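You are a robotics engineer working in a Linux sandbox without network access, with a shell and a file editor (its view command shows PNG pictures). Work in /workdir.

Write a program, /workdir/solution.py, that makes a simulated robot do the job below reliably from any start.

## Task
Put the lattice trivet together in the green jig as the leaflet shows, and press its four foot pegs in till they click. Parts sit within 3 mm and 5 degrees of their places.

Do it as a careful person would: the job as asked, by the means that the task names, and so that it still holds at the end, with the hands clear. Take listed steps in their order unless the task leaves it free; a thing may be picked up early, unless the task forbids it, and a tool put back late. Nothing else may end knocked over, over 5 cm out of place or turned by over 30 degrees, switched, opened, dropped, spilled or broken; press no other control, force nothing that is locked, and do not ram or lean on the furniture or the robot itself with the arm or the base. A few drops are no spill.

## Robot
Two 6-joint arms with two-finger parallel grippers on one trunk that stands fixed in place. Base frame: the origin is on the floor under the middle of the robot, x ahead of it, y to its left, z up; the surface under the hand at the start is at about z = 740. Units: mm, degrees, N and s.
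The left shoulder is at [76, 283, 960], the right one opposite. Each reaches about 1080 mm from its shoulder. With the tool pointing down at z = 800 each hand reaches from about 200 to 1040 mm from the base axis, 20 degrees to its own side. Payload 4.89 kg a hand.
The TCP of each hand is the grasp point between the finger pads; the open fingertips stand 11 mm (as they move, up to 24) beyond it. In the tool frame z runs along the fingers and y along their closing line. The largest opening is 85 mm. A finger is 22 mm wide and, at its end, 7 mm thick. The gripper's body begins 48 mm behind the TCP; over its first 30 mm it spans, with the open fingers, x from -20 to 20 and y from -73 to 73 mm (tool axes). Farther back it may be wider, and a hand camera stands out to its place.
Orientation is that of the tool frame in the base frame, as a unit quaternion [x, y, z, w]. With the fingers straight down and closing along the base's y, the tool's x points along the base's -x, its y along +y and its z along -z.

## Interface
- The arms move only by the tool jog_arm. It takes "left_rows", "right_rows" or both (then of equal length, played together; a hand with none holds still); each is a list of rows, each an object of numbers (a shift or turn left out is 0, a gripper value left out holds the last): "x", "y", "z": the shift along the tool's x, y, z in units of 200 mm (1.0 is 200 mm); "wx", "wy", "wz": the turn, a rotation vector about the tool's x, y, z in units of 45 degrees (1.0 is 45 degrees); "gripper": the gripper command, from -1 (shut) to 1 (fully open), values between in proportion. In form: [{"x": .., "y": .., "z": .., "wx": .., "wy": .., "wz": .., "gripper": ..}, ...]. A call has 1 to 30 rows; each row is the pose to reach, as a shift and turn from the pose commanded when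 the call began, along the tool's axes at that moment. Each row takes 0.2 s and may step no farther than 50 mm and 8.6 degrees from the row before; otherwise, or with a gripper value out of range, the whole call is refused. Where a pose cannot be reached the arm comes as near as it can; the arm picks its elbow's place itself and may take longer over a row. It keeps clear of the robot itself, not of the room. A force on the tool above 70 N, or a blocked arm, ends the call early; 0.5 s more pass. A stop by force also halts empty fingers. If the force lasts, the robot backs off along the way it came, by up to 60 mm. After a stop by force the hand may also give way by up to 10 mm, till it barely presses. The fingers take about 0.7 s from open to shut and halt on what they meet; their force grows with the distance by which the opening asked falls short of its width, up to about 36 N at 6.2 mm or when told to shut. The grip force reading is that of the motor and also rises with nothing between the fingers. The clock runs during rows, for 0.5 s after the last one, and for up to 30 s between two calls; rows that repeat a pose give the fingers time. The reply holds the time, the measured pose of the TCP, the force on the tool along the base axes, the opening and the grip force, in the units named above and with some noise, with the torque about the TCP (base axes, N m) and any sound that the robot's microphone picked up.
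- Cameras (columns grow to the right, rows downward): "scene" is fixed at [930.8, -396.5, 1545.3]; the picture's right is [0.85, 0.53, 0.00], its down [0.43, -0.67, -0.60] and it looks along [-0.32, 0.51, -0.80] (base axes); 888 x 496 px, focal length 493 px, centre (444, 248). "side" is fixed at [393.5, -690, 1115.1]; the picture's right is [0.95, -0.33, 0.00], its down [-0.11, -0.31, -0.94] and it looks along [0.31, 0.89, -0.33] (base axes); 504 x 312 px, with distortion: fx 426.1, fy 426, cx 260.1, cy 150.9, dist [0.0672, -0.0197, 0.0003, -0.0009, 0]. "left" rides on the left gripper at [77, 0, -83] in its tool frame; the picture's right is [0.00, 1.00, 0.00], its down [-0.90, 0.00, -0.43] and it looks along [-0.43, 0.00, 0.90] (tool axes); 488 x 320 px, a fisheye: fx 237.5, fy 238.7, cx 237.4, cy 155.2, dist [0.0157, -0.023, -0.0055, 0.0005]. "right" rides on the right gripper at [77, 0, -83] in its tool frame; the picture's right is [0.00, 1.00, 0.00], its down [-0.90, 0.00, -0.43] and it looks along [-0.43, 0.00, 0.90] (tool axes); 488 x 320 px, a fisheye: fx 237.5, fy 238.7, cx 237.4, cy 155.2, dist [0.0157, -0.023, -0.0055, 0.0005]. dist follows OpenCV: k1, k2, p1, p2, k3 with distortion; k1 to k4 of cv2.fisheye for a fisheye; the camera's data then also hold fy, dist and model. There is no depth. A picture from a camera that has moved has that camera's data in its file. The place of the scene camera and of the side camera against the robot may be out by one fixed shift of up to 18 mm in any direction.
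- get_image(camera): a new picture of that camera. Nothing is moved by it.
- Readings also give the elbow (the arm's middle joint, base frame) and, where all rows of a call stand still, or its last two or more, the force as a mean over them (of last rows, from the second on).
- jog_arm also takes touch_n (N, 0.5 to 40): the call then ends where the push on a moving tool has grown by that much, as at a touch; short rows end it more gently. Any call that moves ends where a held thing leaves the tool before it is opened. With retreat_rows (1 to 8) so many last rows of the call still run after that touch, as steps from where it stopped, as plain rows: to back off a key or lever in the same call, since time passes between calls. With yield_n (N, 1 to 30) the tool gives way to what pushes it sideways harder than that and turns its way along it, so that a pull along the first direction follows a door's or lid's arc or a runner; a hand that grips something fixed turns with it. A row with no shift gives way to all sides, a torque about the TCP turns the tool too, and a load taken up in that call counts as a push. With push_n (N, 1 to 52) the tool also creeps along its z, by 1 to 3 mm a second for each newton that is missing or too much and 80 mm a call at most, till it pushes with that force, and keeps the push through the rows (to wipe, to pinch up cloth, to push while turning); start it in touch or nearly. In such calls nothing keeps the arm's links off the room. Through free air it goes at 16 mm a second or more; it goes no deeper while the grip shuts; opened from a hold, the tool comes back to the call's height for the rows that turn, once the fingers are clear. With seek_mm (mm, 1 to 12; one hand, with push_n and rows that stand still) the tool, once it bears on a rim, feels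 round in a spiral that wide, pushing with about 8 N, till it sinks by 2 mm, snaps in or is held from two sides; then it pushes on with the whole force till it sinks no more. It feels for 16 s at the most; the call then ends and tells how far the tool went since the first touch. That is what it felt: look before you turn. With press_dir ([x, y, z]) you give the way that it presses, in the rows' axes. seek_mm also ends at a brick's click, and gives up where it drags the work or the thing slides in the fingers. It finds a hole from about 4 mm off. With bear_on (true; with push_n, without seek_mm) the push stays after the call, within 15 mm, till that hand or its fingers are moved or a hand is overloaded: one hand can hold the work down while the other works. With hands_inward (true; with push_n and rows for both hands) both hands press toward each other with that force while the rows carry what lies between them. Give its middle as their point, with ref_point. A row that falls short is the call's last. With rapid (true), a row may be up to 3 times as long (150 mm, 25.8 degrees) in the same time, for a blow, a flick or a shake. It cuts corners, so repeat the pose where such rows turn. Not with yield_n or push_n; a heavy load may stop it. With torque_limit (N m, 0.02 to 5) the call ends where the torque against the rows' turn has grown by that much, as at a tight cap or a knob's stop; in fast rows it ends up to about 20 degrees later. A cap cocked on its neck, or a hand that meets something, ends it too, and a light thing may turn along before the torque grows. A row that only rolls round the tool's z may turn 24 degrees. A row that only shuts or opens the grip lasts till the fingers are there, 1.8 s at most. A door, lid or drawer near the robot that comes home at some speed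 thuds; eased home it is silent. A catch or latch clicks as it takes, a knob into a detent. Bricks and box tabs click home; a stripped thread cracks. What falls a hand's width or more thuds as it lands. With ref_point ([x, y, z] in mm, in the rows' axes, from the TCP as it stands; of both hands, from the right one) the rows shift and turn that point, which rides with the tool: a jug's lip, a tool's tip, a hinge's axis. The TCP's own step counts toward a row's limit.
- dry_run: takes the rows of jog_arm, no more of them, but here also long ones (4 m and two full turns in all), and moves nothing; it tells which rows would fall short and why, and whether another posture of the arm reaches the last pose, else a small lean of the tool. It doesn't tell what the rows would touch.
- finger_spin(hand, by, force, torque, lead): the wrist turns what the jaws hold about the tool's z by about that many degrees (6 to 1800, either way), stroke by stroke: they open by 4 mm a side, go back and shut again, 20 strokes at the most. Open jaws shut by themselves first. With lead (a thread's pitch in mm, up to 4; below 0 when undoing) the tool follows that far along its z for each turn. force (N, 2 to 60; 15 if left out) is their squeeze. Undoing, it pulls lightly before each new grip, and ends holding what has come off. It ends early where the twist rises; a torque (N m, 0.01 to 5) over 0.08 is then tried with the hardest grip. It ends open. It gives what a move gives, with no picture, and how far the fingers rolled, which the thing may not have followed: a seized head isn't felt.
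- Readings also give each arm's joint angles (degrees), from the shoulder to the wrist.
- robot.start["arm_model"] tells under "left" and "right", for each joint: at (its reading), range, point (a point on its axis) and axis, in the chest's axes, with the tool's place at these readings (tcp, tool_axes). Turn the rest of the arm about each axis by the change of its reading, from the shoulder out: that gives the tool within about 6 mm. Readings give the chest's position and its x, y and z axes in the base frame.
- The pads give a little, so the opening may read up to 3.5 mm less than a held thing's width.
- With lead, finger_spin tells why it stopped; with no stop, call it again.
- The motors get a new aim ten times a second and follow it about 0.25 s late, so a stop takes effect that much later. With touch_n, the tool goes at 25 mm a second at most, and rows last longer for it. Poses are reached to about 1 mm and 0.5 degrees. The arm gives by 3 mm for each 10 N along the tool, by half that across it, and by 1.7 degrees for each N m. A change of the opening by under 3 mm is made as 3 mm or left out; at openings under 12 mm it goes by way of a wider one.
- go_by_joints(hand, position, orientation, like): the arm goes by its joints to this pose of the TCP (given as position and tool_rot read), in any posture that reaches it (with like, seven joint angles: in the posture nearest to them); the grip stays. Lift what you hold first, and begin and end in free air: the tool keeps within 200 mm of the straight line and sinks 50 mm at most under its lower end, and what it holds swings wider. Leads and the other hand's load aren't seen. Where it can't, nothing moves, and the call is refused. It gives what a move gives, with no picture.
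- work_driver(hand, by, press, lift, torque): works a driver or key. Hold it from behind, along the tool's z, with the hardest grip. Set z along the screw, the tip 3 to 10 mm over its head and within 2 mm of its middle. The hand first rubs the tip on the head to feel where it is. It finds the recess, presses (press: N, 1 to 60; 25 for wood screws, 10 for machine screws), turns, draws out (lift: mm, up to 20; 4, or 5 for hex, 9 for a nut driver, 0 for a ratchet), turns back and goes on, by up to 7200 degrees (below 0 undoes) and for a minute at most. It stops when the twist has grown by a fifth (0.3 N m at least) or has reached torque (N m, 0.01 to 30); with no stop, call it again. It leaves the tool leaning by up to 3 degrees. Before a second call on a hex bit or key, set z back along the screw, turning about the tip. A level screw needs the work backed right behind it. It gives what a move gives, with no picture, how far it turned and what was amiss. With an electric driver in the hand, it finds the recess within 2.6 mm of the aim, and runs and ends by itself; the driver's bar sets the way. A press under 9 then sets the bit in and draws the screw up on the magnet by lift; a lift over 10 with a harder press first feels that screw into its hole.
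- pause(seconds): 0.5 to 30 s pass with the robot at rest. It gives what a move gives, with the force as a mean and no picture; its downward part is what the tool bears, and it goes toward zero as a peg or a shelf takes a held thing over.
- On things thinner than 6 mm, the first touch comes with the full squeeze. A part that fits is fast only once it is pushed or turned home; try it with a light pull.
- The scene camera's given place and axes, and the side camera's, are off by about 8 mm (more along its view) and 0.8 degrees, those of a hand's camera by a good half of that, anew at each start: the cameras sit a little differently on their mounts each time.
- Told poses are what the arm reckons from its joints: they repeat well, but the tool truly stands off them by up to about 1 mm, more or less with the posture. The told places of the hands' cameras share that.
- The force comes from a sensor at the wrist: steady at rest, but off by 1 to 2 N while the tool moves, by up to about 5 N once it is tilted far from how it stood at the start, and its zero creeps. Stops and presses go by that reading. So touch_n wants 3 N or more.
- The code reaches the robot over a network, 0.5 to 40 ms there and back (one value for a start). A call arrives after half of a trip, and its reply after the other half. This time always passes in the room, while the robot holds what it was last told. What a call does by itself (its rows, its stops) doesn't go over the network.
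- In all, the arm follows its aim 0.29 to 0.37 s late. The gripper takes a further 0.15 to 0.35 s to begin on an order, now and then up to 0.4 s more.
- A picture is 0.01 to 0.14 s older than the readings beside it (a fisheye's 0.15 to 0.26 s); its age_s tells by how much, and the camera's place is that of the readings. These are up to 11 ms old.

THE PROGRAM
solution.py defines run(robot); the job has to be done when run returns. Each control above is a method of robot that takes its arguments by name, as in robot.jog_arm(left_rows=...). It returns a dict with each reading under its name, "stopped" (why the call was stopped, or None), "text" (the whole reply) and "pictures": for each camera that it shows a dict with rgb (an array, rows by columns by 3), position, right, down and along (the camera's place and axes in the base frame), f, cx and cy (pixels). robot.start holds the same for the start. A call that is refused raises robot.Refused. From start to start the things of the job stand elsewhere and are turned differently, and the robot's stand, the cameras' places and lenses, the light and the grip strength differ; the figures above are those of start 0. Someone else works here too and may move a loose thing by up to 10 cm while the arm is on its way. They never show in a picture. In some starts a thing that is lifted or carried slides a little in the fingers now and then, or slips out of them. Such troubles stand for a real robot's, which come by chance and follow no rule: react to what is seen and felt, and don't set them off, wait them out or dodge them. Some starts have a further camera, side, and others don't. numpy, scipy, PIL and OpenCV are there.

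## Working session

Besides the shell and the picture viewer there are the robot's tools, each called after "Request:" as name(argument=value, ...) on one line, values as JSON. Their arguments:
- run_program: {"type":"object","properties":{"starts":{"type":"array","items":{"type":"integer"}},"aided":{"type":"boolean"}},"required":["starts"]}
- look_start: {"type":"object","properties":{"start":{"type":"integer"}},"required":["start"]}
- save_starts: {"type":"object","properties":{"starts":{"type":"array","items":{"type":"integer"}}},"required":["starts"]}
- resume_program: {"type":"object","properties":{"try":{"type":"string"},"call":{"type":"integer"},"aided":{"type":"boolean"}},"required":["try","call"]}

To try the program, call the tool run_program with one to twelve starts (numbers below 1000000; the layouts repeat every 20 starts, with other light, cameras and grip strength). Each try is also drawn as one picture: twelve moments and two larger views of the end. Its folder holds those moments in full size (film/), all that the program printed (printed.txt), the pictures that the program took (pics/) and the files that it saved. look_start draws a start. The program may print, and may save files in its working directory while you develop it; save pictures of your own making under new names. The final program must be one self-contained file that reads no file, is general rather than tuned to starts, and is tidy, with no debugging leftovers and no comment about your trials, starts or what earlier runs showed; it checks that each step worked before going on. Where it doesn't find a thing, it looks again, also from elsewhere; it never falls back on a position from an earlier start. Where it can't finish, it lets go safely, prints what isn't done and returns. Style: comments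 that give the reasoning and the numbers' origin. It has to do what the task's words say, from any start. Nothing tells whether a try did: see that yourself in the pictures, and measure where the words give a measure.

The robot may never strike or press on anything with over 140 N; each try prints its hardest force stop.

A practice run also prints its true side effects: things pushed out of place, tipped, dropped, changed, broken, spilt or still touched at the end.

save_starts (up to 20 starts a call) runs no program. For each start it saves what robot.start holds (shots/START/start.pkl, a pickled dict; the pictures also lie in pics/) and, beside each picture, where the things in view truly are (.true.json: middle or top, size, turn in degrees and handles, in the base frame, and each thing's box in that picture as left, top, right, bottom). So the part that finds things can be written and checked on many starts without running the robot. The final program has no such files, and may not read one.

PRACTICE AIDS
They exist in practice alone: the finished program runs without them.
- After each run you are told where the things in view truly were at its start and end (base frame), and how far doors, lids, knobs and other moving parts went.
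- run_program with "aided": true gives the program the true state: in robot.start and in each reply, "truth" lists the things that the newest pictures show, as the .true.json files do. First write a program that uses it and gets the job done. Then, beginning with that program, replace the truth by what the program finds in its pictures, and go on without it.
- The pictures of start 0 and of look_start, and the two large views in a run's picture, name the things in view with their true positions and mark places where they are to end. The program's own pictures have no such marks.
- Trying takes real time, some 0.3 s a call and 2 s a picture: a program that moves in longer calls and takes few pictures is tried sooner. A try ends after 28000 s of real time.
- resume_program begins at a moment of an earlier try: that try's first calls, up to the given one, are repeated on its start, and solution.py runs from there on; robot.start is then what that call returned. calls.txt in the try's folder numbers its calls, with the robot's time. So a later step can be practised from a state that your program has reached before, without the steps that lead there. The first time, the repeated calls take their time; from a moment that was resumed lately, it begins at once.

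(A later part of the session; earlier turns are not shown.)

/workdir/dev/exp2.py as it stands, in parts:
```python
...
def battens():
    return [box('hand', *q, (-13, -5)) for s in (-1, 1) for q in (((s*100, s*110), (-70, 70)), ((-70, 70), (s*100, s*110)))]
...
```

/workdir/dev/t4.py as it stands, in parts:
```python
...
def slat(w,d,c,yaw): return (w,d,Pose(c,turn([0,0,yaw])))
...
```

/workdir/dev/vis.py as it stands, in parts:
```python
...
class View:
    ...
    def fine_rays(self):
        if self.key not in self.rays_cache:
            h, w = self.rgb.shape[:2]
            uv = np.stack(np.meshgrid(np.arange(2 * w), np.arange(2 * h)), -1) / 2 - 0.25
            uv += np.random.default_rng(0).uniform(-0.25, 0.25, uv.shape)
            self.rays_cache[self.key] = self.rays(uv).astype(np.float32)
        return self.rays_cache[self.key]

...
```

View /tmp/a.png

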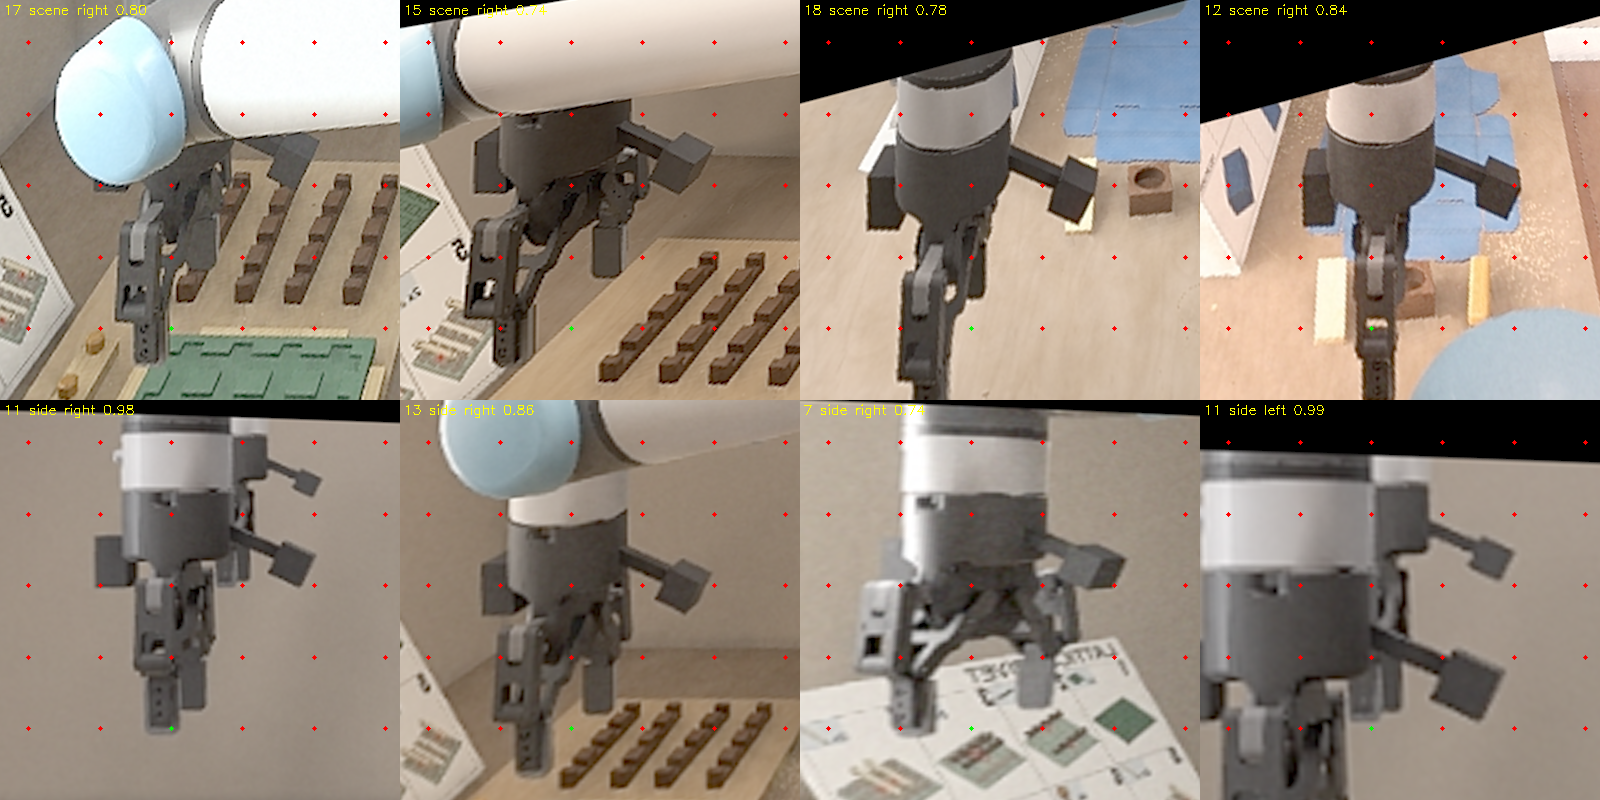

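```bash
mkdir -p /workdir/src; cd /workdir
cat > src/a_model.py <<'E'
"""Put the lattice trivet together in its jig and press the four foot pegs in.

The leaflet's order: drilled walnut slats into the outer grooves, notches up;
plain walnut slats into the inner ones; plain maple slats across the inner
notches, notches down; drilled maple slats across the outer ones; a peg into
each corner.

The parts fit with about 0.5 mm to spare on a side, less than the arms and the
cameras are true to. So the program keeps a model of the kit, draws it as a
hand camera should see it, and shifts each part until its edges lie on those in
the picture. A held part and its place are measured in the same picture, where
the camera's error cancels. Touch then tells whether the part went in.

Units are mm, degrees and N.
"""
import copy
import functools
import itertools

import cv2
import numpy as np
from scipy.optimize import least_squares
from scipy.spatial.transform import Rotation


# ------------------------------------------------------------------ geometry

def turn(x=0.0, y=0.0, z=0.0):
    """The matrix of a rotation vector."""
    return cv2.Rodrigues(np.radians([x, y, z]))[0]


def turn_of(matrix):
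    """The rotation vector of a matrix."""
    return Rotation.from_matrix(matrix).as_rotvec(degrees=True)


def wrap(angle, period=360):
    return (angle + period / 2) % period - period / 2


class Pose:
    """A frame: a @ b chains two, and calling one maps points out of it."""

    def __init__(self, p=(0, 0, 0), R=np.eye(3)):
        self.p, self.R = np.array(p, float), np.array(R, float)

    def __matmul__(self, other):
        return Pose(self(other.p), self.R @ other.R)

    def __call__(self, points):
        return np.asarray(points, float) @ self.R.T + self.p

    def inv(self):
        return Pose(-self.R.T @ self.p, self.R.T)

    def vector(self):
        return np.r_[self.p, turn_of(self.R)]

    def nudged(self, vector):
        """Shifted and turned along its own axes."""
        return self @ Pose(vector[:3], turn(*vector[3:]))

    def turned(self, x=0.0, y=0.0, z=0.0):
        return self @ Pose(R=turn(x, y, z))

    def raised(self, dz):
        return Pose(self.p + (0, 0, dz), self.R)

    def yaw(self):
        return np.degrees(np.arctan2(self.R[1, 0], self.R[0, 0]))

    def levelled(self, z):
        """Upright, with the same heading, at height z."""
        return Pose((*self.p[:2], z), turn(z=self.yaw()))


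DOWN = np.diag([-1.0, 1.0, -1.0])       # fingers down, camera toward the robot


def attitude(yaw=0.0, lean=0.0, roll=0.0):
    """A tool's orientation. A lean above 0 lowers the camera's side."""
    return turn(z=yaw) @ turn(roll, -lean) @ DOWN


def angles_of(R):
    """The yaw, lean and roll that `attitude` takes to give R."""
    q = Rotation.from_matrix(R @ DOWN).as_quat()
    yaw = wrap(2 * np.degrees(np.arctan2(q[2], q[3])))
    tilt = turn_of(turn(z=-yaw) @ R @ DOWN)
    return np.array([yaw, -tilt[1], tilt[0]])


def between(a, b, shares):
    """Tool poses from a to b. The yaw never passes 180, where the wrist ends."""
    first, last = angles_of(a.R), angles_of(b.R)
    return [Pose(a.p + t * (b.p - a.p), attitude(*(first + t * (last - first))))
            for t in shares]


def grid(*axes):
    return np.array(list(itertools.product(*axes)), float)


# ------------------------------------------------------------------- the kit
# Sizes are those of the kit's parts, measured in close pictures of them.

LINES = np.array([-69.0, -23.0, 23.0, 69.0])    # grooves and notches, 46 apart
LENGTH, WIDTH, HEIGHT = 180.0, 18.0, 20.0       # a slat
NOTCH, HOLE = 19.2, 4.5                         # notch's width, hole's radius
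JIG, JIG_HEIGHT = 197.6, 13.0
GROOVE_LENGTH, GROOVE_WIDTH, GROOVE_DEPTH = 181.0, 18.9, 4.7
HEAD, HEAD_HEIGHT = 8.0, 13.0                   # a peg's head: radius, height
STEM, STEM_LENGTH = 4.0, 16.0
BOARD_X, BOARD_Y = (-118, 202), (-390, 390)     # the kit's board, from the jig
BOARD_HEIGHT, RACK_HEIGHT = 19.0, 14.0
TABLE = 740.0                                   # roughly; the task gives it

# Places in the jig's frame, whose origin is the middle of its top. A slat's
# origin is its middle, with x along it; a peg's is the middle of its head.
SLAT_Z = HEIGHT / 2 - GROOVE_DEPTH
PEG_Z = SLAT_Z + HEIGHT / 2 + HEAD_HEIGHT / 2
STEPS = (
    [('walnut', abs(x) > 46, Pose((x, 0, SLAT_Z), turn(z=90))) for x in LINES[[0, 3, 1, 2]]]
    + [('maple', abs(y) > 46, Pose((0, y, SLAT_Z))) for y in LINES[[2, 1, 3, 0]]]
    + [('peg', False, Pose((x, y, PEG_Z))) for y in LINES[[0, 3]] for x in LINES[[3, 0]]])

# The colour of a top face, and how bright a side face is beside it.
COLOURS = {'board': ((165, 138, 102), 0.6), 'jig': ((80, 122, 96), 0.3),
           'walnut': ((72, 48, 42), 0.5), 'maple': ((240, 232, 205), 0.58),
           'peg': ((170, 112, 52), 0.62), 'rack': ((195, 168, 120), 0.55),
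           'hand': ((25, 25, 25), 1.0)}


class Solid:
    """A box, or the upright cylinder in it. Edges near a `masked` one aren't used."""

    def __init__(self, x, y, z, cylinder=False, masked=False, holes=()):
        self.lo, self.hi = np.sort([x, y, z], axis=1).T.astype(float)
        self.cylinder, self.masked, self.holes = cylinder, masked, holes
        self.corners = grid(x, y, z)
        self.points = grid(*np.linspace(self.lo, self.hi, 4).T)


def both(half):
    return -half, half


def lands(length, cut):
    """What is left of a length between four cuts."""
    edges = np.ravel([LINES - cut / 2, LINES + cut / 2], 'F')
    return np.r_[-length / 2, edges, length / 2].reshape(-1, 2)


@functools.lru_cache(None)
def shape(stuff, drilled):
    if stuff == 'jig':
        whole, top = both(JIG / 2), (-GROOVE_DEPTH, 0)
        solids = [Solid(whole, whole, (-JIG_HEIGHT, -GROOVE_DEPTH))]
        solids += [Solid(x, y, top)
                   for x, y in itertools.product(lands(GROOVE_LENGTH, GROOVE_WIDTH), repeat=2)]
        for side in both(1):
            rim = side * GROOVE_LENGTH / 2, side * JIG / 2
            solids += [Solid(whole, rim, top), Solid(rim, whole, top)]
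            # The jig has 1.2 mm of play between four battens, so they say nothing of its place.
            batten, low = (side * 100, side * 112), (-JIG_HEIGHT, -5)
            solids += [Solid(batten, both(70), low, masked=True),
                       Solid(both(70), batten, low, masked=True)]
        return solids
    if stuff == 'rack':                         # the piece of it round one peg
        return [Solid(both(12), both(25), (-RACK_HEIGHT, 0))]
    if stuff == 'peg':                          # the head's top is bevelled by 1 mm
        top = HEAD_HEIGHT / 2
        return [Solid(both(r), both(r), z, cylinder=True) for r, z in (
            (HEAD - 1, (top - 1, top)), (HEAD, (-top, top - 1)), (STEM, (-top - STEM_LENGTH, -top)))]
    notched = HEIGHT / 2 if stuff == 'walnut' else -HEIGHT / 2
    spine = Solid(both(LENGTH / 2), both(WIDTH / 2), (-notched, 0),
                  holes=LINES[[0, 3]] if drilled else ())
    return [spine] + [Solid(x, both(WIDTH / 2), (0, notched)) for x in lands(LENGTH, NOTCH)]


class Part:
    """A thing of the model. `place` is its pose in the jig, once it is seated."""

    def __init__(self, stuff, pose, drilled=False):
        self.stuff, self.pose, self.drilled, self.place = stuff, pose, drilled, None

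    @property
    def solids(self):
        return shape(self.stuff, self.drilled)

    @property
    def name(self):
        return name_of(self.stuff, self.drilled)

    def outline(self):
        """Points round the part, in its own frame, no more than 10 mm apart."""
        if self.stuff != 'peg':
            return grid(np.linspace(*both(LENGTH / 2), 19), both(WIDTH / 2), both(HEIGHT / 2))
        ring = np.array([turn(z=a)[:, 0] for a in range(0, 360, 30)])
        top = HEAD_HEIGHT / 2
        return np.vstack([ring * r + (0, 0, z)
                          for r, z in ((HEAD, top), (HEAD, -top), (STEM, -top - STEM_LENGTH))])


def name_of(stuff, drilled):
    if stuff == 'peg':
        return 'foot peg'
    return f"{'drilled' if drilled else 'plain'} {stuff} slat"


# ------------------------------------------------------------------ the hand

FINGER, FINGER_THICKNESS = 22.0, 7.5


def tip_of(gap):
    """How far the fingertips stand beyond the TCP: they swing back as they open."""
    return float(np.interp(gap, [20, 45, 65, 85], [24, 22.5, 18, 11]))


class Hand:
    """The gripper as its own camera sees it, with a margin."""

    stuff = 'hand'

    def __init__(self, pose, gap):
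        self.pose, tip, half = pose, tip_of(gap), gap / 2
        self.solids = [Solid(both(30), both(45), (-90, -48), masked=True)]
        for x, y, z in ((11, (half, half + 7.5), (tip - 38, tip)),
                        (9, (half + 5, half + 16), (tip - 40, tip - 8)),
                        (14, (half + 1, half + 30), (tip - 55, tip - 33)),
                        (20, (half * 0.6, half + 20), (-70, tip - 50)),
                        (14, (half + 15, half * 0.4 + 58), (-70, tip - 45))):
            self.solids += [Solid(both(x), side * np.array(y), z, masked=True) for side in both(1)]


@functools.lru_cache(None)
def hand_points(gap):
    """Where the hand would touch something first, in the tool's frame."""
    tip, half = tip_of(gap), gap / 2
    across = np.linspace(*both(FINGER / 2), 5)
    pads = half, half + FINGER_THICKNESS
    one_side = np.vstack([
        grid(across, pads, (tip, tip - 10, tip - 20)),
        grid(across, [half + 15], [tip - 25]),                      # finger's back
        grid((-14, 0, 14), [half + 30], [tip - 42]),                # its joint
        grid((-20, 0, 20), [half * 0.3 + 60], (-60, -80)),          # the knuckle
        grid((-38, 0, 38), (0, 38), (-95, -150)),                   # the body
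        grid((-58,), (0, 20), (-83,)),                              # the box on its back
        [(x, y, z) for x, z in ((77, -79), (99, -90)) for y in (0, 14)]])       # the camera
    return np.vstack([one_side, one_side * (1, -1, 1)])


E
cat > src/b_vision.py <<'E'
# -------------------------------------------------------------------- seeing

MASKED, NOBODY = 62, 63         # owners of a drawn pixel that are no part's index


class View:
    """One picture and the camera that took it."""

    ray_tables = {}

    def __init__(self, picture):
        self.rgb = np.asarray(picture['rgb'], np.float32)
        u, _, vt = np.linalg.svd(np.array([picture[k] for k in ('right', 'down', 'along')], float).T)
        self.told = self.pose = Pose(picture['position'], u @ vt)
        self.focal = np.array([picture['f'], picture.get('fy', picture['f'])])
        self.centre = np.array([picture['cx'], picture['cy']])
        # The lens, as a table of the picture's radius for each angle off its axis.
        k = np.r_[picture.get('dist', []), np.zeros(5)]
        self.angles = a = np.radians(np.linspace(0, 75, 1500))
        if picture.get('model') == 'fisheye':
            radii = a * np.polyval(np.r_[k[3::-1], 1], a * a)
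        else:
            radii = np.tan(a) * np.polyval([k[4], k[1], k[0], 1], np.tan(a) ** 2)
        self.radii = np.maximum.accumulate(radii)
        # Four jittered rays a pixel, so that drawn edges move by less than a pixel.
        lens = self.rgb.shape, *self.focal, *self.centre, *k
        if lens not in self.ray_tables:
            h, w = self.rgb.shape[:2]
            uv = np.dstack(np.meshgrid(np.arange(2 * w), np.arange(2 * h))) / 2 - 0.25
            uv += np.random.default_rng(0).uniform(-0.25, 0.25, uv.shape)
            self.ray_tables[lens] = self.rays(uv).astype(np.float32)
        self.fine_rays = self.ray_tables[lens]
        self.hand = []

    def project(self, points):
        q = (np.asarray(points, float) - self.pose.p) @ self.pose.R
        r = np.maximum(np.hypot(q[..., 0], q[..., 1]), 1e-9)
        radius = np.interp(np.arctan2(r, q[..., 2]), self.angles, self.radii, right=10)
        return q[..., :2] * (radius / r)[..., None] * self.focal + self.centre

    def rays(self, uv):
        m = (uv - self.centre) / self.focal
        r = np.maximum(np.linalg.norm(m, axis=-1), 1e-9)
        a = np.interp(r, self.radii, self.angles)
        return np.concatenate([m * (np.sin(a) / r)[..., None], np.cos(a)[..., None]], -1)

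    def lit(self):
        """The pixels inside the lens's image circle, which is dark from 57 degrees on."""
        return self.fine_rays[::2, ::2, 2] > np.cos(np.radians(55))

    def window(self, points, margin):
        """The part of the view round these points, or None where they are outside it."""
        uv, size = self.project(points), self.rgb.shape[1::-1]
        u0, v0 = np.clip(uv.min(0) - margin, 0, size).astype(int)
        u1, v1 = np.clip(uv.max(0) + margin, 0, size).astype(int)
        if min(u1 - u0, v1 - v0) < margin:
            return None
        cut = copy.copy(self)
        cut.rgb, cut.centre = self.rgb[v0:v1, u0:u1], self.centre - (u0, v0)
        cut.fine_rays = self.fine_rays[2 * v0:2 * v1, 2 * u0:2 * u1]
        return cut


def sample(image, uv, outside=None):
    uv = uv.astype(np.float32)
    border = cv2.BORDER_REPLICATE if outside is None else cv2.BORDER_CONSTANT
    return cv2.remap(image, uv[..., 0], uv[..., 1], cv2.INTER_LINEAR,
                     borderMode=border, borderValue=[outside or 0] * 3)


def hit(solid, eye, rays):
    """Where rays enter a solid: how far, whether at all, and through which axis's face."""
    with np.errstate(divide='ignore', invalid='ignore'):
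        slabs = [(np.float32(lo - e) / d, np.float32(hi - e) / d)
                 for lo, hi, e, d in zip(solid.lo, solid.hi, eye, rays)]
        near, far = [np.minimum(*t) for t in slabs], [np.maximum(*t) for t in slabs]
        if solid.cylinder:
            a, b = rays[0] ** 2 + rays[1] ** 2, eye[0] * rays[0] + eye[1] * rays[1]
            root = np.sqrt(b * b - a * (eye[0] ** 2 + eye[1] ** 2 - solid.hi[0] ** 2))
            near[0] = near[1] = (-b - root) / a
            far[0] = far[1] = (-b + root) / a
        t = np.maximum(np.maximum(near[0], near[1]), near[2])
        met = (t < np.minimum(np.minimum(far[0], far[1]), far[2])) & (t > 0)
    return t, met, np.where(t == near[2], 2, np.where(t == near[1], 1, 0))


def draw(view, parts):
    """The model as this view should show it; at twice the size, its depth and owners."""
    h, w = view.fine_rays.shape[:2]
    depth, owner = np.full((h, w), 2000, np.float32), np.full((h, w), NOBODY, np.int32)
    colour = np.tile(np.float32(COLOURS['board'][0]), (h, w, 1))
    for index, part in enumerate(parts + view.hand):
        camera = part.pose.inv() @ view.pose
        eye = camera.p.astype(np.float32)
        tint, side = COLOURS[part.stuff]
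        uv = view.project(part.pose([solid.points for solid in part.solids])) * 2
        starts = np.clip(uv.min(1) - 8, 0, (w, h)).astype(int)
        ends = np.clip(uv.max(1) + 8, 0, (w, h)).astype(int)
        for solid, (u0, v0), (u1, v1) in zip(part.solids, starts, ends):
            if u0 >= u1 or v0 >= v1:
                continue
            area = np.s_[v0:v1, u0:u1]
            rays = cv2.split(cv2.transform(view.fine_rays[area], camera.R))
            t, met, axis = hit(solid, eye, rays)
            met &= t < depth[area]
            t, axis = t[met], axis[met]
            shade = (side + (1 - side) * np.abs(part.pose.R[2]))[axis]
            for x in solid.holes:
                off = np.hypot(eye[0] + t * rays[0][met] - x, eye[1] + t * rays[1][met])
                shade[(axis == 2) & (off < HOLE)] = 0.6 * side
            depth[area][met], colour[area][met] = t, shade[:, None] * tint
            owner[area][met] = MASKED if solid.masked else index
    return cv2.resize(colour, None, fx=0.5, fy=0.5, interpolation=cv2.INTER_AREA), depth, owner


def usable(view, owner):
    """Pixels that are in the image circle and 4 px clear of the hand and the battens."""
    masked = (owner[::2, ::2] == MASKED).astype(np.uint8)
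    return view.lit() & (cv2.dilate(masked, np.ones((9, 9))) == 0)


def points_of(parts):
    return np.vstack([part.pose(solid.points) for part in parts for solid in part.solids])


def match_edges(view, wanted, others, reach):
    """Find the drawn edges of the wanted parts in the picture, within `reach` pixels.

    Gives the number of edge points, and for those found: the point in the room,
    the edge's normal, where it is seen, and which of its sides is the brighter.
    """
    view = view.window(points_of(wanted), reach + 14)
    if view is None:
        return 0, None
    drawn, depth, owner = draw(view, wanted + others)
    drawn = cv2.GaussianBlur(drawn, None, 0.9)              # about the lens's blur
    # An edge belongs to the nearest thing beside it. Depth and owner go into one number for that.
    nearest = cv2.erode((np.round(depth * 20) * 64 + owner).astype(np.float32), np.ones((5, 5)))
    distance, whose = np.divmod(nearest[::2, ::2].astype(np.int64), 64)
    gx, gy = cv2.Sobel(drawn, -1, 1, 0) / 8, cv2.Sobel(drawn, -1, 0, 1) / 8
    xx, yy, xy = [cv2.blur(g.sum(2), (5, 5)) for g in (gx * gx, gy * gy, gx * gy)]
    power = np.sqrt((gx * gx + gy * gy).sum(2))
    no_corner = np.hypot(xx - yy, 2 * xy) > 0.75 * (xx + yy)
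    edge = (power > 6) & no_corner & usable(view, owner) & (whose < len(wanted))
    v, u = np.add(np.nonzero(edge[5:-5, 5:-5]), 5)
    if not len(u):
        return 0, None
    angle = np.arctan2(2 * xy[v, u], xx[v, u] - yy[v, u]) / 2
    uv, normal = np.c_[u, v].astype(float), np.c_[np.cos(angle), np.sin(angle)]
    crest = sample(power, uv[:, None] + normal[:, None] * [[-1], [0], [1]]).argmax(1) == 1
    if not crest.any():
        return 0, None
    u, v, uv, normal = u[crest], v[crest], uv[crest], normal[crest]

    def slopes(image, count):
        """The colour's slope across each edge, in half-pixel steps."""
        line = uv[:, None] + normal[:, None] * (np.arange(-count - 1, count + 2) / 2)[:, None]
        along = normal[:, None, ::-1] * (1, -1)
        profile = sum(sample(image, line + step * along) for step in (-1, 0, 1)) / 3
        return profile[:, 2:] - profile[:, :-2]

    # Slide the drawn slope, dimmed to the light at that spot, along the one that is seen.
    half, steps = 6, 2 * reach
    light = cv2.GaussianBlur(view.rgb.sum(2), None, 7) / cv2.GaussianBlur(drawn.sum(2), None, 7)
    model = slopes(drawn, half) * light[v, u, None, None].clip(0.15, 2)
    seen = np.lib.stride_tricks.sliding_window_view(slopes(view.rgb, half + steps), 2 * half + 1, 1)
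    taper = np.hanning(2 * half + 3)[1:-1, None].astype(np.float32)
    overlap = np.einsum('nscw,nwc->ns', seen, model * taper)
    size = np.sqrt((model * model * taper).sum((1, 2)))[:, None] + 1e-6
    energy = np.einsum('nscw,w->ns', seen * seen, taper[:, 0])
    likeness = overlap / size / np.sqrt(energy + (0.15 * size) ** 2)
    rank = likeness * (overlap / size ** 2).clip(1e-3, 1) ** 0.25       # faint edges count less
    best, each = rank[:, 1:-1].argmax(1) + 1, np.arange(len(uv))
    before, peak, after = (rank[each, best + step] for step in (-1, 0, 1))
    fine = np.clip((before - after) / np.minimum(2 * (before - 2 * peak + after), -1e-9), -1, 1)
    found = (likeness[each, best] > 0.6) & (peak >= before) & (peak >= after)
    points = view.pose(view.rays(uv) * distance[v, u, None] / 20)
    goal = uv + normal * ((best - steps + fine) / 2)[:, None]
    brighter = np.tanh(model[:, half].sum(1) / 10)
    return len(uv), (view, points[found], normal[found], goal[found], brighter[found])


def fit(views, scene, part, sigma, reaches=(6, 3, 2), riders=()):
    """Move a part, and those riding on it, until their edges lie on the pictures'.

    `sigma` says how far it may be off now: three shifts and three turns along its
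    own axes. Gives the share of the edge points that end within 0.8 px.
    """
    wanted = [part, *riders]
    others = [other for other in scene if other not in wanted]
    start = part.pose
    seats = [start.inv() @ each.pose for each in wanted]
    # The seventh unknown is how far bright bleeds into dark, in pixels.
    sigma, x = np.r_[np.maximum(sigma, 1e-3), 0.3], np.zeros(7)
    for reach in reaches:
        counts, matches = zip(*[match_edges(view, wanted, others, reach) for view in views])
        edges = [(view, part.pose.inv()(points), *rest)
                 for view, points, *rest in filter(None, matches)]
        if sum(len(edge[1]) for edge in edges) < 8:
            return 0.0

        def misses(x):
            pose = start.nudged(x[:6])
            return np.concatenate([((view.project(pose(points)) - goal) * normal).sum(1) - x[6] * brighter
                                   for view, points, normal, goal, brighter in edges])

        for scale in reach / np.array([2, 4, 6, 6]):        # ever stricter with strays
            miss = misses(x)
            slope = np.array([(misses(x + step) - miss) / 0.01 for step in np.eye(7) * 0.01])
            weight = 1 / (1 + (miss / scale) ** 2) / 1.5 ** 2       # 1.5 px: neighbours err alike
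            x -= np.linalg.solve(slope * weight @ slope.T + np.diag(sigma ** -2),
                                 slope @ (weight * miss) + x / sigma ** 2)
        for each, seat in zip(wanted, seats):
            each.pose = start.nudged(x[:6]) @ seat
    return float((np.abs(misses(x)) < 0.8).sum() / sum(counts))


def looks_like(rgb, stuff):
    """From -1 (surely not) to 1, for each pixel.

    Colours are compared with the board's, as logarithms of ratios, which shadows
    change little. Each limit lies midway between the kit's materials and is
    divided by their spread.
    """
    log = np.log(cv2.GaussianBlur(rgb, None, 0.8) + 1) - np.log(np.float32(COLOURS['board'][0]))
    light = log[..., 1]
    red, blue = log[..., 0] - light, log[..., 2] - light
    tests = {'jig': ((-0.25 - red) / 0.08, (0.33 - blue) / 0.08, (light + 1.8) / 0.3),
             'walnut': ((red + 0.4 * blue - 0.06) / 0.04, (-0.4 - light) / 0.2),
             'maple': ((blue - red - 0.19) / 0.06, (red + 0.36) / 0.05, light / 0.15),
             'peg': ((0.45 * light - blue - 0.13) / 0.1, (red - 0.07) / 0.04)}[stuff]
    return np.clip(np.min(tests, axis=0), -1, 1)


def unexplained(view, scene, stuff):
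    """Like `looks_like`, but 0 where the view is blocked or the model has that stuff."""
    drawn, _, owner = draw(view, scene)
    theirs = np.isin(owner[::2, ::2], [i for i, part in enumerate(scene) if part.stuff == stuff])
    known = cv2.dilate(theirs.astype(np.uint8), np.ones((5, 5))) > 0
    seen = looks_like(view.rgb, stuff)
    return np.where(known, np.minimum(seen, 0), seen) * usable(view, owner)


def spots(views, scene, stuff, levels, middle, half):
    """Where the views show something of that stuff and size which the model lacks.

    The views are laid onto level planes, where they agree only at the thing's own
    height, and searched with its footprint. Gives the scores (1 is a perfect
    match) and poses of its top face, best first.
    """
    size, rim, yaws, cell = {'jig': ((JIG, JIG), 20, range(-45, 45, 3), 4.0),
                             'peg': ((12, 12), 10, (0,), 2.0)}.get(
        stuff, ((LENGTH, WIDTH), 10, range(-90, 90, 3), 2.0))
    x, y = np.meshgrid(*[np.arange(m - h, m + h, cell) for m, h in zip(middle, half)])
    maps = [unexplained(view, scene, stuff).astype(np.float32) for view in views]
    span = np.ceil((np.hypot(*size) / 2 + rim) / cell)
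    near = np.dstack(np.meshgrid(*[np.arange(-span, span + 1) * cell] * 2))
    best, where = np.full(x.shape, -1.0), np.zeros((*x.shape, 2))
    for z in levels:
        plane = np.dstack([x, y, np.full_like(x, z)])
        laid = [sample(m, view.project(plane), outside=0) for m, view in zip(maps, views)]
        plan = np.sum(laid, axis=0) / np.maximum(np.count_nonzero(laid, axis=0), 1)
        for yaw in yaws:
            beyond = (np.abs(near @ turn(z=yaw)[:2, :2]) - np.divide(size, 2)).max(2)
            inside, round_it = beyond <= 0, (beyond > 3) & (beyond <= 3 + rim)
            kernel = (2 * inside / inside.sum() - round_it / round_it.sum()) / 3
            score = cv2.filter2D(plan.astype(np.float32), -1, kernel, borderType=cv2.BORDER_CONSTANT)
            where[score > best] = z, yaw
            best = np.maximum(best, score)
    found = []
    while len(found) < 8 and best.max() > 0.1:
        at = np.unravel_index(best.argmax(), best.shape)
        pose = Pose((x[at], y[at], where[at][0]), turn(z=where[at][1]))
        found.append((best[at], pose))
        local = pose.inv()(np.dstack([x, y, np.zeros_like(x)]))[..., :2]
        best[(np.abs(local) < np.add(size, (0, 4)) * 0.75 + 6).all(2)] = -1
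    return found


def agreement(views, scene, part):
    """How much of the part's colour the pictures show where it is drawn, less how much they don't.

    Gives that as an area in square mm, and as a share of its drawn area.
    """
    others = [other for other in scene if other is not part]
    total = area = 0.0
    for view in views:
        view = view.window(points_of([part]), 10)
        if view is not None:
            drawn, depth, owner = draw(view, [part] + others)
            mine = cv2.resize((owner == 0) * depth ** 2, None, fx=0.5, fy=0.5, interpolation=cv2.INTER_AREA)
            weight = mine / view.focal.prod() * usable(view, owner) * looks_like(drawn, part.stuff).clip(0)
            total += (weight * looks_like(view.rgb, part.stuff)).sum()
            area += weight.sum()
    return total / len(views), total / max(area, 1.0)


def hole_contrast(views, scene, slat):
    """How much darker the slat is where its holes would be than round them, as a logarithm."""
    others = [other for other in scene if other is not slat]
    face = 0 if slat.stuff == 'walnut' else HEIGHT / 2      # a walnut's holes are in its notches
    ring = np.array([turn(z=a)[:, 0] for a in range(0, 360, 15)])
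    discs = np.array([np.vstack([ring * r for r in radii]) for radii in ((1.5, 3), (6.2, 7.5))])
    contrasts, weights = [0.0], [1e-9]
    for view, x in itertools.product(views, LINES[[0, 3]]):
        points = slat.pose(discs + (x, 0, face))
        cut = view.window(points.reshape(-1, 3), 8)
        if cut is None:
            continue
        _, depth, owner = draw(cut, [slat] + others)
        uv, distance = cut.project(points), np.linalg.norm(points - cut.pose.p, axis=2)
        clear = (sample(usable(cut, owner).astype(np.float32), uv, outside=0) > 0.9) & (
            np.abs(sample(depth, uv * 2 + 0.5) - distance) < 2)
        if clear.mean(1).min() > 0.5:
            inner, outer = (np.log(row[ok] + 2).mean() for row, ok in zip(sample(cut.rgb.mean(2), uv), clear))
            contrasts.append(outer - inner)
            weights.append(distance.mean() ** -4)           # near views resolve it much better
    return float(np.average(contrasts, weights=weights))


E
```

```text
(no output)
```

```bash
cd /workdir; python3 -c "
import pickle; d=pickle.load(open('shots/0/start.pkl','rb')); print(list(d)); print(d['chest position'], d['chest axes'])"
cat > src/c_arm.py <<'E'
# -------------------------------------------------------------------- moving

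class Trouble(Exception):
    """A step failed in a way that another try may mend."""


class Arm:
    """One arm with its gripper and camera. `load` is the part it holds, at `held` in its frame."""

    def __init__(self, robot, side):
        self.robot, self.side = robot, side
        self.read(robot.start)
        self.load = self.held = None
        self.mount = np.zeros(6)        # the camera's true pose in its told one
        self.gain = np.ones(3)          # its white balance
        # Rows count from the commanded pose, which is never told, and the joints stick
        # about 0.5 mm off it. So it is reckoned here, and corrected by a running mean.
        self.aim, self.readings = self.pose, np.ones(6)
        model = robot.start['arm_model'][side]
        chest = Pose(robot.start['chest position'], np.transpose(robot.start['chest axes']))
        real = [i for i, axis in enumerate(model['axis']) if np.any(axis)]
        self.home, self.ranges = np.array(model['at'])[real], np.array(model['range'])[real]
        self.axes = np.array(model['axis'])[real] @ chest.R.T
        self.pivots = chest(model['point'])[real]
        self.home_tool = chest @ Pose(model['tcp'], np.transpose(model['tool_axes']))

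    def read(self, reply):
        self.pose = Pose(reply[self.side + '_position'],
                         Rotation.from_quat(reply[self.side + '_tool_rot']).as_matrix())
        self.gap = reply[self.side + '_finger_gap']
        self.reply = reply  #DBG

    def reaches(self, goal):
        """Whether the arm gets there in its first posture, with room in every joint."""
        if abs(angles_of(goal.R)[0]) > 135:
            return False
        joints = self.home.astype(float)
        for aim in between(self.home_tool, goal, (0.25, 0.5, 0.75, 1, 1, 1, 1)):
            link, axes, pivots = Pose(), [], []
            for axis, pivot, angle in zip(self.axes, self.pivots, joints - self.home):
                axes.append(link.R @ axis)
                pivots.append(link(pivot))
                R = turn(*axis * angle)
                link = link @ Pose(pivot - R @ pivot, R)
            tool = link @ self.home_tool
            # Turns are weighed by the 300 mm from the wrist to the fingers.
            miss = np.r_[aim.p - tool.p, 300 * np.radians(turn_of(aim.R @ tool.R.T))]
            slope = np.c_[np.cross(axes, tool.p - pivots), 300 * np.array(axes)]
            joints += np.degrees(np.linalg.solve(slope @ slope.T + 100 * np.eye(6), slope @ miss))
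        room = np.minimum(joints - self.ranges[:, 0], self.ranges[:, 1] - joints)
        # A straight elbow (third joint) or a straight wrist (fifth) makes the arm sluggish.
        return (np.linalg.norm(miss) < 2 and room.min() > 6 and joints[2] > 22
                and 25 < abs(joints[4]) < 155)

    def play(self, poses, gap=None, touching=False, **options):
        """Go through these poses, one a row. Gives False where a touch ended that early."""
        for first in range(0, len(poses), 30):
            chunk = poses[first:first + 30]
            units = [200] * 3 + [45] * 3
            rows = [dict(zip(('x', 'y', 'z', 'wx', 'wy', 'wz'),
                             ((self.aim.inv() @ pose).vector() / units).tolist())) for pose in chunk]
            if gap is not None:
                rows[0]['gripper'] = gap / 42.5 - 1
            reply = self.robot.jog_arm(**{self.side + '_rows': rows}, **options)
            self.read(reply)
            self.heard = str(reply.get('heard') or '')
            stopped = reply['stopped']
            self.reckon(chunk, stopped, touching, options)
            if self.load and (self.gap < 10 or 'left the tool' in (stopped or '')):
                name, self.load.pose = self.load.name, self.pose @ self.held
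                self.load = None
                raise Trouble(f'the {name} slipped out of the fingers')
            if stopped and not options:
                raise Trouble(f'the arm was {stopped}')
            if stopped:
                return False
        return True

    def reckon(self, poses, stopped, touching, options):
        """Work out the commanded pose after a call."""
        if stopped and ('now the measured' in stopped or not options) or 'seek_mm' in options:
            self.aim, self.readings = self.pose, np.zeros(6)
        elif stopped or 'push_n' in options:                # those moves go straight down
            nearest = min(poses[::-1], key=lambda pose: np.linalg.norm(pose.p - self.pose.p))
            last = nearest if stopped else poses[-1]
            self.aim, self.readings[2] = last.raised(self.pose.p[2] - last.p[2]), 0
        elif touching:
            self.aim = poses[-1]
        else:
            aim = poses[-1]
            off = np.r_[self.pose.p - aim.p, turn_of(self.pose.R @ aim.R.T)]
            self.readings = np.minimum(self.readings + 1, 8)
            self.readings[np.abs(off) > 2.5] = 1            # too far for sticking joints
            off /= self.readings
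            self.aim = Pose(aim.p + off[:3], turn(*off[3:]) @ aim.R)

    def go(self, *goals, step=35.0, settle=1, **options):
        """Go straight from goal to goal, `step` mm and at most 7 degrees a row."""
        path = [self.aim]
        for goal in goals:
            far = np.linalg.norm(goal.p - path[-1].p) / step
            round_ = np.linalg.norm(angles_of(goal.R) - angles_of(path[-1].R)) / 7
            count = int(np.ceil(max(far, round_, 1)))
            path += between(path[-1], goal, np.arange(1, count + 1) / count)
        return self.play(path[1:] + path[-1:] * settle, **options)

    def feel(self, goal, force, step=1.5):
        """Creep toward a pose till the push has grown by `force`. Gives whether it did."""
        return not self.go(goal, step=step, settle=0, touching=True, touch_n=force)

    def grip(self, gap):
        self.play([self.aim], gap=gap, touching=True)

    def look(self):
        reply = self.robot.get_image(camera=self.side)
        view = View(reply['pictures'][self.side])
        view.pose = view.told.nudged(self.mount)
        view.hand = [Hand(self.pose, self.gap)]
        view.truth = reply.get('truth'); view.picture = reply['pictures'][self.side]; view.gap = self.gap  #DBG
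        if self.load:
            self.load.pose = self.pose @ self.held
        return view


class Floor:
    """How high the model stands at each spot, in 1 mm cells, grown sideways by `margin`."""

    HALF = 700

    def __init__(self, jig, parts, margin=0):
        self.jig, self.board = jig.pose, jig.pose.p[2] - JIG_HEIGHT
        self.corner = jig.pose.p[:2] - self.HALF
        self.map = np.full((2 * self.HALF,) * 2, self.board - BOARD_HEIGHT, np.float32)
        bodies = [jig.pose(grid(BOARD_X, BOARD_Y, [-JIG_HEIGHT]))]
        bodies += [part.pose(solid.corners) for part in parts for solid in part.solids]
        for body in sorted(bodies, key=lambda corners: corners[:, 2].max()):
            hull = cv2.convexHull(np.round(body[:, :2] - self.corner).astype(np.int32))
            cv2.fillConvexPoly(self.map, hull, float(body[:, 2].max()))
        self.map = cv2.dilate(self.map, np.ones((2 * margin + 1,) * 2, np.uint8))

    def __call__(self, points):
        cells = np.round(points[..., :2] - self.corner).astype(int).clip(0, 2 * self.HALF - 1)
        # The leaflet leans back behind the board: keep off it with a slope steeper than its own.
        behind = self.jig.inv()(points)[..., 0] - BOARD_X[1] - 18
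        return np.maximum(self.map[cells[..., 1], cells[..., 0]], self.board - BOARD_HEIGHT + 2 * behind)

    def clearance(self, points):
        return (points[..., 2] - self(points)).min(-1)


E
cat > src/d_job.py <<'E'
# ------------------------------------------------------------------- the job

class GiveUp(Exception):
    """The job can't be finished."""


# How far above its seat each kind of part first meets the rim of its place.
ENTRY = {'walnut': GROOVE_DEPTH, 'maple': HEIGHT, 'peg': STEM_LENGTH}
OPEN = 36           # 9 mm of air on each side of a slat, and clear of its neighbours
CLEARANCE = 10      # under a carried part: enough if it sags, and only a short fall


def tilt_of(pose):
    return np.degrees(np.arccos(np.clip(pose.R[2, 2], -1, 1)))


def roll_of(pose):
    """How far a slat is rolled about its length; 0 is the way up that it is used."""
    return np.degrees(np.arctan2(pose.R[2, 1], pose.R[2, 2]))


def grasps(part):
    """Tool poses in the part's frame that would hold it, the best first.

    `depth` is how far the fingertips reach past the part's origin. Deep, central and
    square is best; leans are for what lies far away or askew.
    """
    options = []
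    if part.stuff == 'peg':
        if tilt_of(part.pose) < 15:
            spins, leans = np.arange(0, 360, 30) - part.pose.yaw(), (0, 10, 20)
        else:                               # the jaws close level, across its axis
            up = part.pose.R[2]
            spins = np.degrees(np.arctan2(up[1], up[0])) + np.array([0, 180])
            leans = range(-180, 180, 5)
        for spin, lean, corner, depth in itertools.product(spins, leans, (0, -5, 5), (5, 3.5, 2)):
            frame = Pose(R=turn(z=spin) @ attitude(lean=lean))
            options.append((abs(lean) / 5 + abs(corner) / 5 - depth, frame, corner, depth))
    else:
        roll = roll_of(part.pose)
        # Meet a rolled slat part of the way, from the side that will right it.
        face = 0 if abs(roll) < 65 else 90 * round(roll / 90)
        square = turn(x=np.clip(roll - face, -20, 20) - roll)
        for spin, lean, along, depth in itertools.product(
                (0, 180), (0, 10, -10, 20), (0, -12, 12, -24, 24, -46, 46, -58, 58), (2, 0, -2, -4)):
            frame = Pose((along, 0, 0), square @ attitude(spin, lean))
            options.append((abs(lean) / 5 + abs(along) / 4 - depth, frame, 0, depth))
    ranked = []
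    for cost, frame, corner, depth in options:
        R = part.pose.R @ frame.R
        if R[2, 2] < -np.cos(np.radians(58)):       # any flatter and the hand's body touches
            grasp = frame @ Pose((corner, 0, depth - tip_of(0)))
            ranked.append((cost + abs(angles_of(R)[0]) / 90, grasp))
    return [grasp for _, grasp in sorted(ranked, key=lambda option: option[0])]


def ways_in(part, place):
    """The poses that fill a place: a slat fits either way round, a peg in any."""
    return [place.turned(z=spin) for spin in range(0, 360, 30 if part.stuff == 'peg' else 180)]


class Job:
    def __init__(self, robot):
        self.robot = robot
        self.arms = [Arm(robot, 'left'), Arm(robot, 'right')]
        self.arm = None                 # the one at work; the other is parked
        self.jig = None
        self.parts, self.racks = [], []

    def run(self):
        self.find_jig()
        for arm in sorted(self.arms, key=lambda arm: arm is not self.arm):
            self.calibrate(arm)
            self.take_stock()
        for step in STEPS:
            self.install(*step)

    # ---- the model

    def scene(self):
        return [self.jig] + self.racks + self.parts if self.jig else []

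    def seated(self, stuff=None):
        return [part for part in self.parts if part.place and stuff in (None, part.stuff)]

    def floor(self, without=None, margin=0):
        return Floor(self.jig, [part for part in self.scene() if part is not without], margin)

    def look(self):
        """A picture from the working hand, its colours balanced on the bare board."""
        arm, view = self.arm, self.arm.look()
        if self.jig:
            side = np.arange(120, BOARD_Y[1], 10)
            board = grid(range(-100, 190, 10), np.r_[-side, side], [-JIG_HEIGHT])
            uv = view.project(self.jig.pose(board))[None]
            free = usable(view, draw(view, [])[2]).astype(np.float32)
            colours = sample(view.rgb, uv)[sample(free, uv, outside=0) > 0.9]
            if len(colours) > 150:
                arm.gain = COLOURS['board'][0] / np.maximum(np.median(colours, axis=0), 10)
        view.rgb = view.rgb * arm.gain.astype(np.float32)
        return view

    # ---- moving the empty hand

    def travel(self, goal, gap=None):
        """Go to a pose over the top of everything on the board."""
        arm = self.arm
        safe = (self.jig.pose.p[2] if self.jig else TABLE + 50) + 80
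        over = [pose.raised(max(safe - pose.p[2], 0)) for pose in (arm.aim, goal)]
        if arm.aim.p[2] < safe - 1 and gap is not None and abs(gap - arm.gap) > 3:
            arm.go(over[0], settle=0)       # the fingers change only in free air
        arm.go(*over, goal, gap=gap, settle=2)

    def park(self, arm):
        """Draw an arm back to its own side, where the other can't meet it."""
        side = np.sign(arm.pivots[0, 1])
        spot = Pose((450, 400 * side, TABLE + 240), attitude())
        if np.linalg.norm(arm.aim.p - spot.p) > 10:
            arm.go(arm.aim.raised(max(TABLE + 150 - arm.aim.p[2], 0)), spot)

    def use(self, arm):
        if arm is not self.arm:
            for other in self.arms:
                if other is not arm:
                    self.park(other)
            self.arm = arm

    def nearest_first(self, *points):
        """The arms, by their distance from these points. A change of arms counts as 60 mm."""
        def distance(arm):
            far = np.linalg.norm(np.array(points)[:, :2] - arm.pivots[0, :2], axis=1).max()
            return far + 60 * (arm is not self.arm)
        return sorted(self.arms, key=distance)

    def view_of(self, point, height, yaw=0, lean=0):
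        """Look at a point from the working hand, leaning more if it is far. None if out of reach."""
        for more in (0, 15, 30):
            R = attitude(yaw * (1 - more / 45), lean + more)
            # 25 mm toward the camera keeps the point clear of the fingers in the picture.
            goal = Pose(point - R @ (25, 0, height), R)
            clear = not self.jig or self.floor().clearance(goal(hand_points(85))) > 20
            if clear and self.arm.reaches(goal):
                self.travel(goal, gap=85)
                return self.look()
        return None

    def views_of(self, point, height=130):
        """Three views of a point from different sides, for its height to show."""
        self.use(self.nearest_first(point)[0])
        views = [self.view_of(point, height, *angles) for angles in ((-70, 15), (0, 0), (70, 15))]
        return [view for view in views if view]

    def sweep(self, first):
        """Views from high over all of the table that the arms reach, those near `first` first."""
        points = grid((450, 620, 790), (-450, -225, 0, 225, 450), [TABLE + 20])
        for point in sorted(points, key=lambda point: np.linalg.norm(point - first)):
            self.use(self.nearest_first(point)[0])
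            view = self.view_of(point, 210)
            if view:
                yield point, view

    # ---- finding the jig

    def find_jig(self):
        level = TABLE + BOARD_HEIGHT + JIG_HEIGHT
        middle = np.array([650, 0, level])                  # of the arms' reach
        first = [(middle, [View(picture) for picture in self.robot.start['pictures'].values()])]
        later = ((point, [view]) for point, view in self.sweep(middle))
        for point, views in itertools.chain(first, later):
            for _, pose in spots(views, [], 'jig', [level], point[:2], (450, 650))[:2]:
                self.use(self.nearest_first(pose.p)[0])
                view = self.view_of(pose.p, 150)
                for _, pose in spots([view], [], 'jig', [level], pose.p[:2], (220, 220))[:1] if view else ():
                    jig = Part('jig', pose)
                    if fit([view], [], jig, (10, 10, 10, 1, 1, 3), (8, 4, 2)) > 0.45:
                        self.jig = jig
                        jig.pose = jig.pose.levelled(jig.pose.p[2])
                        return
        raise GiveUp('the green jig was not found')

    def calibrate(self, arm):
        """Find how the camera sits on the hand, from five views of the empty jig.

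        Its told pose is off by some 3 mm and 0.5 degrees. Turned and leaned views
        agree on the jig's place only with that error taken out.
        """
        self.use(arm)
        jig, sights = self.jig, []
        for height, yaw, lean in ((110, 0, 0), (70, 80, 0), (70, -80, 0), (70, 0, 22), (80, 0, -15)):
            view = self.view_of(jig.pose.p, height, yaw, lean)
            if view:
                seen = Part('jig', jig.pose)
                if fit([view], [], seen, (20, 20, 20, 5, 5, 5), (12, 5, 2)) > 0.45:
                    sights.append((view.told, view.pose.inv() @ seen.pose))
        if len(sights) < 3:
            raise GiveUp(f'the {arm.side} camera does not show the jig clearly')
        corners = grid(both(70), both(70), [0])

        def misses(x):
            true = Pose(x[6:9], turn(z=x[9]))(corners)
            apart = [(told.nudged(x[:6]) @ seen)(corners) - true for told, seen in sights]
            return np.r_[np.ravel(apart), x[:3] / 30, x[3:6] / 5]       # the error is small

        result = least_squares(misses, np.r_[np.zeros(6), jig.pose.p, jig.pose.yaw()], loss='soft_l1', f_scale=0.3)
        arm.mount, arm.level = result.x[:6], result.x[8]
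        jig.pose = Pose(result.x[6:9], turn(z=result.x[9]))
        print('calib', arm.side, result.x, len(sights), 'rms %.2f' % np.sqrt(np.mean(result.fun ** 2)))  #DBG


def run(robot):
    Job(robot).run()
E
cat > dev/build.sh <<'E'
#!/bin/bash
# build.sh            -> final solution.py
# build.sh FILE...    -> with #DBG lines and the given harness files appended
cd /workdir
if [ $# -eq 0 ]; then cat src/[a-z]_*.py | grep -v '#DBG$' > solution.py; else cat src/[a-z]_*.py "$@" > solution.py; fi
cat src/[a-z]_*.py > dev/sol.py
python3 -m py_compile solution.py && wc -l solution.py
E
chmod +x dev/build.sh
cat > dev/exp3.py <<'E'


import pickle
np.set_printoptions(precision=2, suppress=True, linewidth=200)
def pack(v):
    p = dict(v.picture); p['rgb'] = cv2.imencode('.png', np.asarray(p['rgb'], np.uint8))[1]
    return dict(pic=p, pose=(v.pose.p, v.pose.R), hand=(v.hand[0].pose.p, v.hand[0].pose.R), gap=v.gap, truth=v.truth, gain=v.rgb.mean((0, 1)) / np.asarray(v.picture['rgb']).mean((0, 1)))
def run(robot):
    job = Job(robot); job.find_jig(); print('jig', job.jig.pose.vector())
    out = []
    for arm in sorted(job.arms, key=lambda arm: arm is not job.arm):
        job.calibrate(arm); s = np.sign(arm.pivots[0, 1])
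        views = [job.view_of(job.jig.pose((x, s * y, -3)), 150) for x, y in ((-30, 245), (100, 260), (130, 90))]
        out.append(dict(jig=job.jig.pose.vector(), side=s, views=[pack(v) for v in views if v]))
    print([t for t in robot.start['truth'] if 'jig' in t['name']][0]['centre'])
    pickle.dump(out, open('stock.pkl', 'wb'))
E
dev/build.sh dev/exp3.py; cat > dev/t7.py <<'E'
import sys,pickle,time; sys.path.insert(0,'dev')
from sol import *
np.set_printoptions(precision=2,suppress=True,linewidth=200)
class R: pass
for s in range(20):
    r=R(); r.start=d=pickle.load(open(f'shots/{s}/start.pkl','rb'))
    import json
    J=[t for t in json.load(open(f'shots/{s}/pics/000_left.true.json'))['things'] if 'jig' in t['name']][0]['centre']
    t=time.time(); f=spots([View(p) for p in d['pictures'].values()],[],'jig',[772],(650,0),(450,650))
    print(s,[(round(float(a),2),(p.p-J)[:2].round(),round(p.yaw())) for a,p in f[:3]],'%.1f'%(time.time()-t))
a=Arm(r,'left'); t=time.time()
for p,y,l in (((908,45,810),0,0),((908,45,810),0,10),((860,45,810),0,0),((700,-200,800),90,0),((700,0,800),130,0),((700,0,800),-130,0),((600,200,790),90,-50),((600,200,790),-90,-50),((700,70,810),0,45),((600,200,790),0,-45)):
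    print(p,y,l,a.reaches(Pose(p,attitude(y,l))))
print(time.time()-t)
E
python3 dev/t7.py
```

```text
['stopped', 'text', 'time', 'left_position', 'left_tool_rot', 'left_contact_force', 'left_moment', 'left_finger_gap', 'left_gripper_force', 'left_joint angles', 'left_elbow', 'right_position', 'right_tool_rot', 'right_contact_force', 'right_moment', 'right_finger_gap', 'right_gripper_force', 'right_joint angles', 'right_elbow', 'chest position', 'chest axes', 'pictures', 'arm_model']
[0.0, 0.1, 960.1] [[1.0, 0.0, 0.0], [0.0, 1.0, 0.0], [0.0, 0.0, 1.0]]
951 solution.py
0 [(0.78, array([-1., -4.]), 0), (0.12, array([-173., -700.]), 33)] 0.6
1 [(0.78, array([ 3., 14.]), 0)] 0.5
2 [(0.88, array([-5.,  4.]), 0)] 0.6
3 [(0.81, array([-7., 14.]), 0)] 0.6
4 [(0.87, array([  1., -10.]), 0)] 0.6
5 [(0.89, array([-5., -4.]), 0), (0.11, array([-353., -608.]), 36)] 0.6
6 [(0.75, array([-1.,  6.]), 0)] 0.5
7 [(0.74, array([-1., -6.]), 0)] 0.4
8 [(0.88, array([ 5., -4.]), 0)] 0.2
9 [(0.73, array([-1.,  2.]), 0)] 0.4
10 [(0.85, array([1., 0.]), 0)] 0.4
11 [(0.76, array([11., -2.]), 0), (0.1, array([-509., -514.]), -21)] 0.4
12 [(0.72, array([-1., -2.]), 0)] 0.4
13 [(0.8, array([-5.,  2.]), 0)] 0.4
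14 [(0.69, array([7., 8.]), 0)] 0.4
15 [(0.77, array([-7.,  6.]), 0)] 0.2
16 [(0.81, array([ 3., -2.]), 0)] 0.4
17 [(0.84, array([-1.,  4.]), 0)] 0.2
18 [(0.86, array([ 9., 16.]), 0)] 0.4
19 [(0.78, array([3., 2.]), 0)] 0.4
(908, 45, 810) 0 0 False
(908, 45, 810) 0 10 True
(860, 45, 810) 0 0 True
(700, -200, 800) 90 0 True
(700, 0, 800) 130 0 True
(700, 0, 800) -130 0 True
(600, 200, 790) 90 -50 True
(600, 200, 790) -90 -50 True
(700, 70, 810) 0 45 True
(600, 200, 790) 0 -45 True
0.024021625518798828
```

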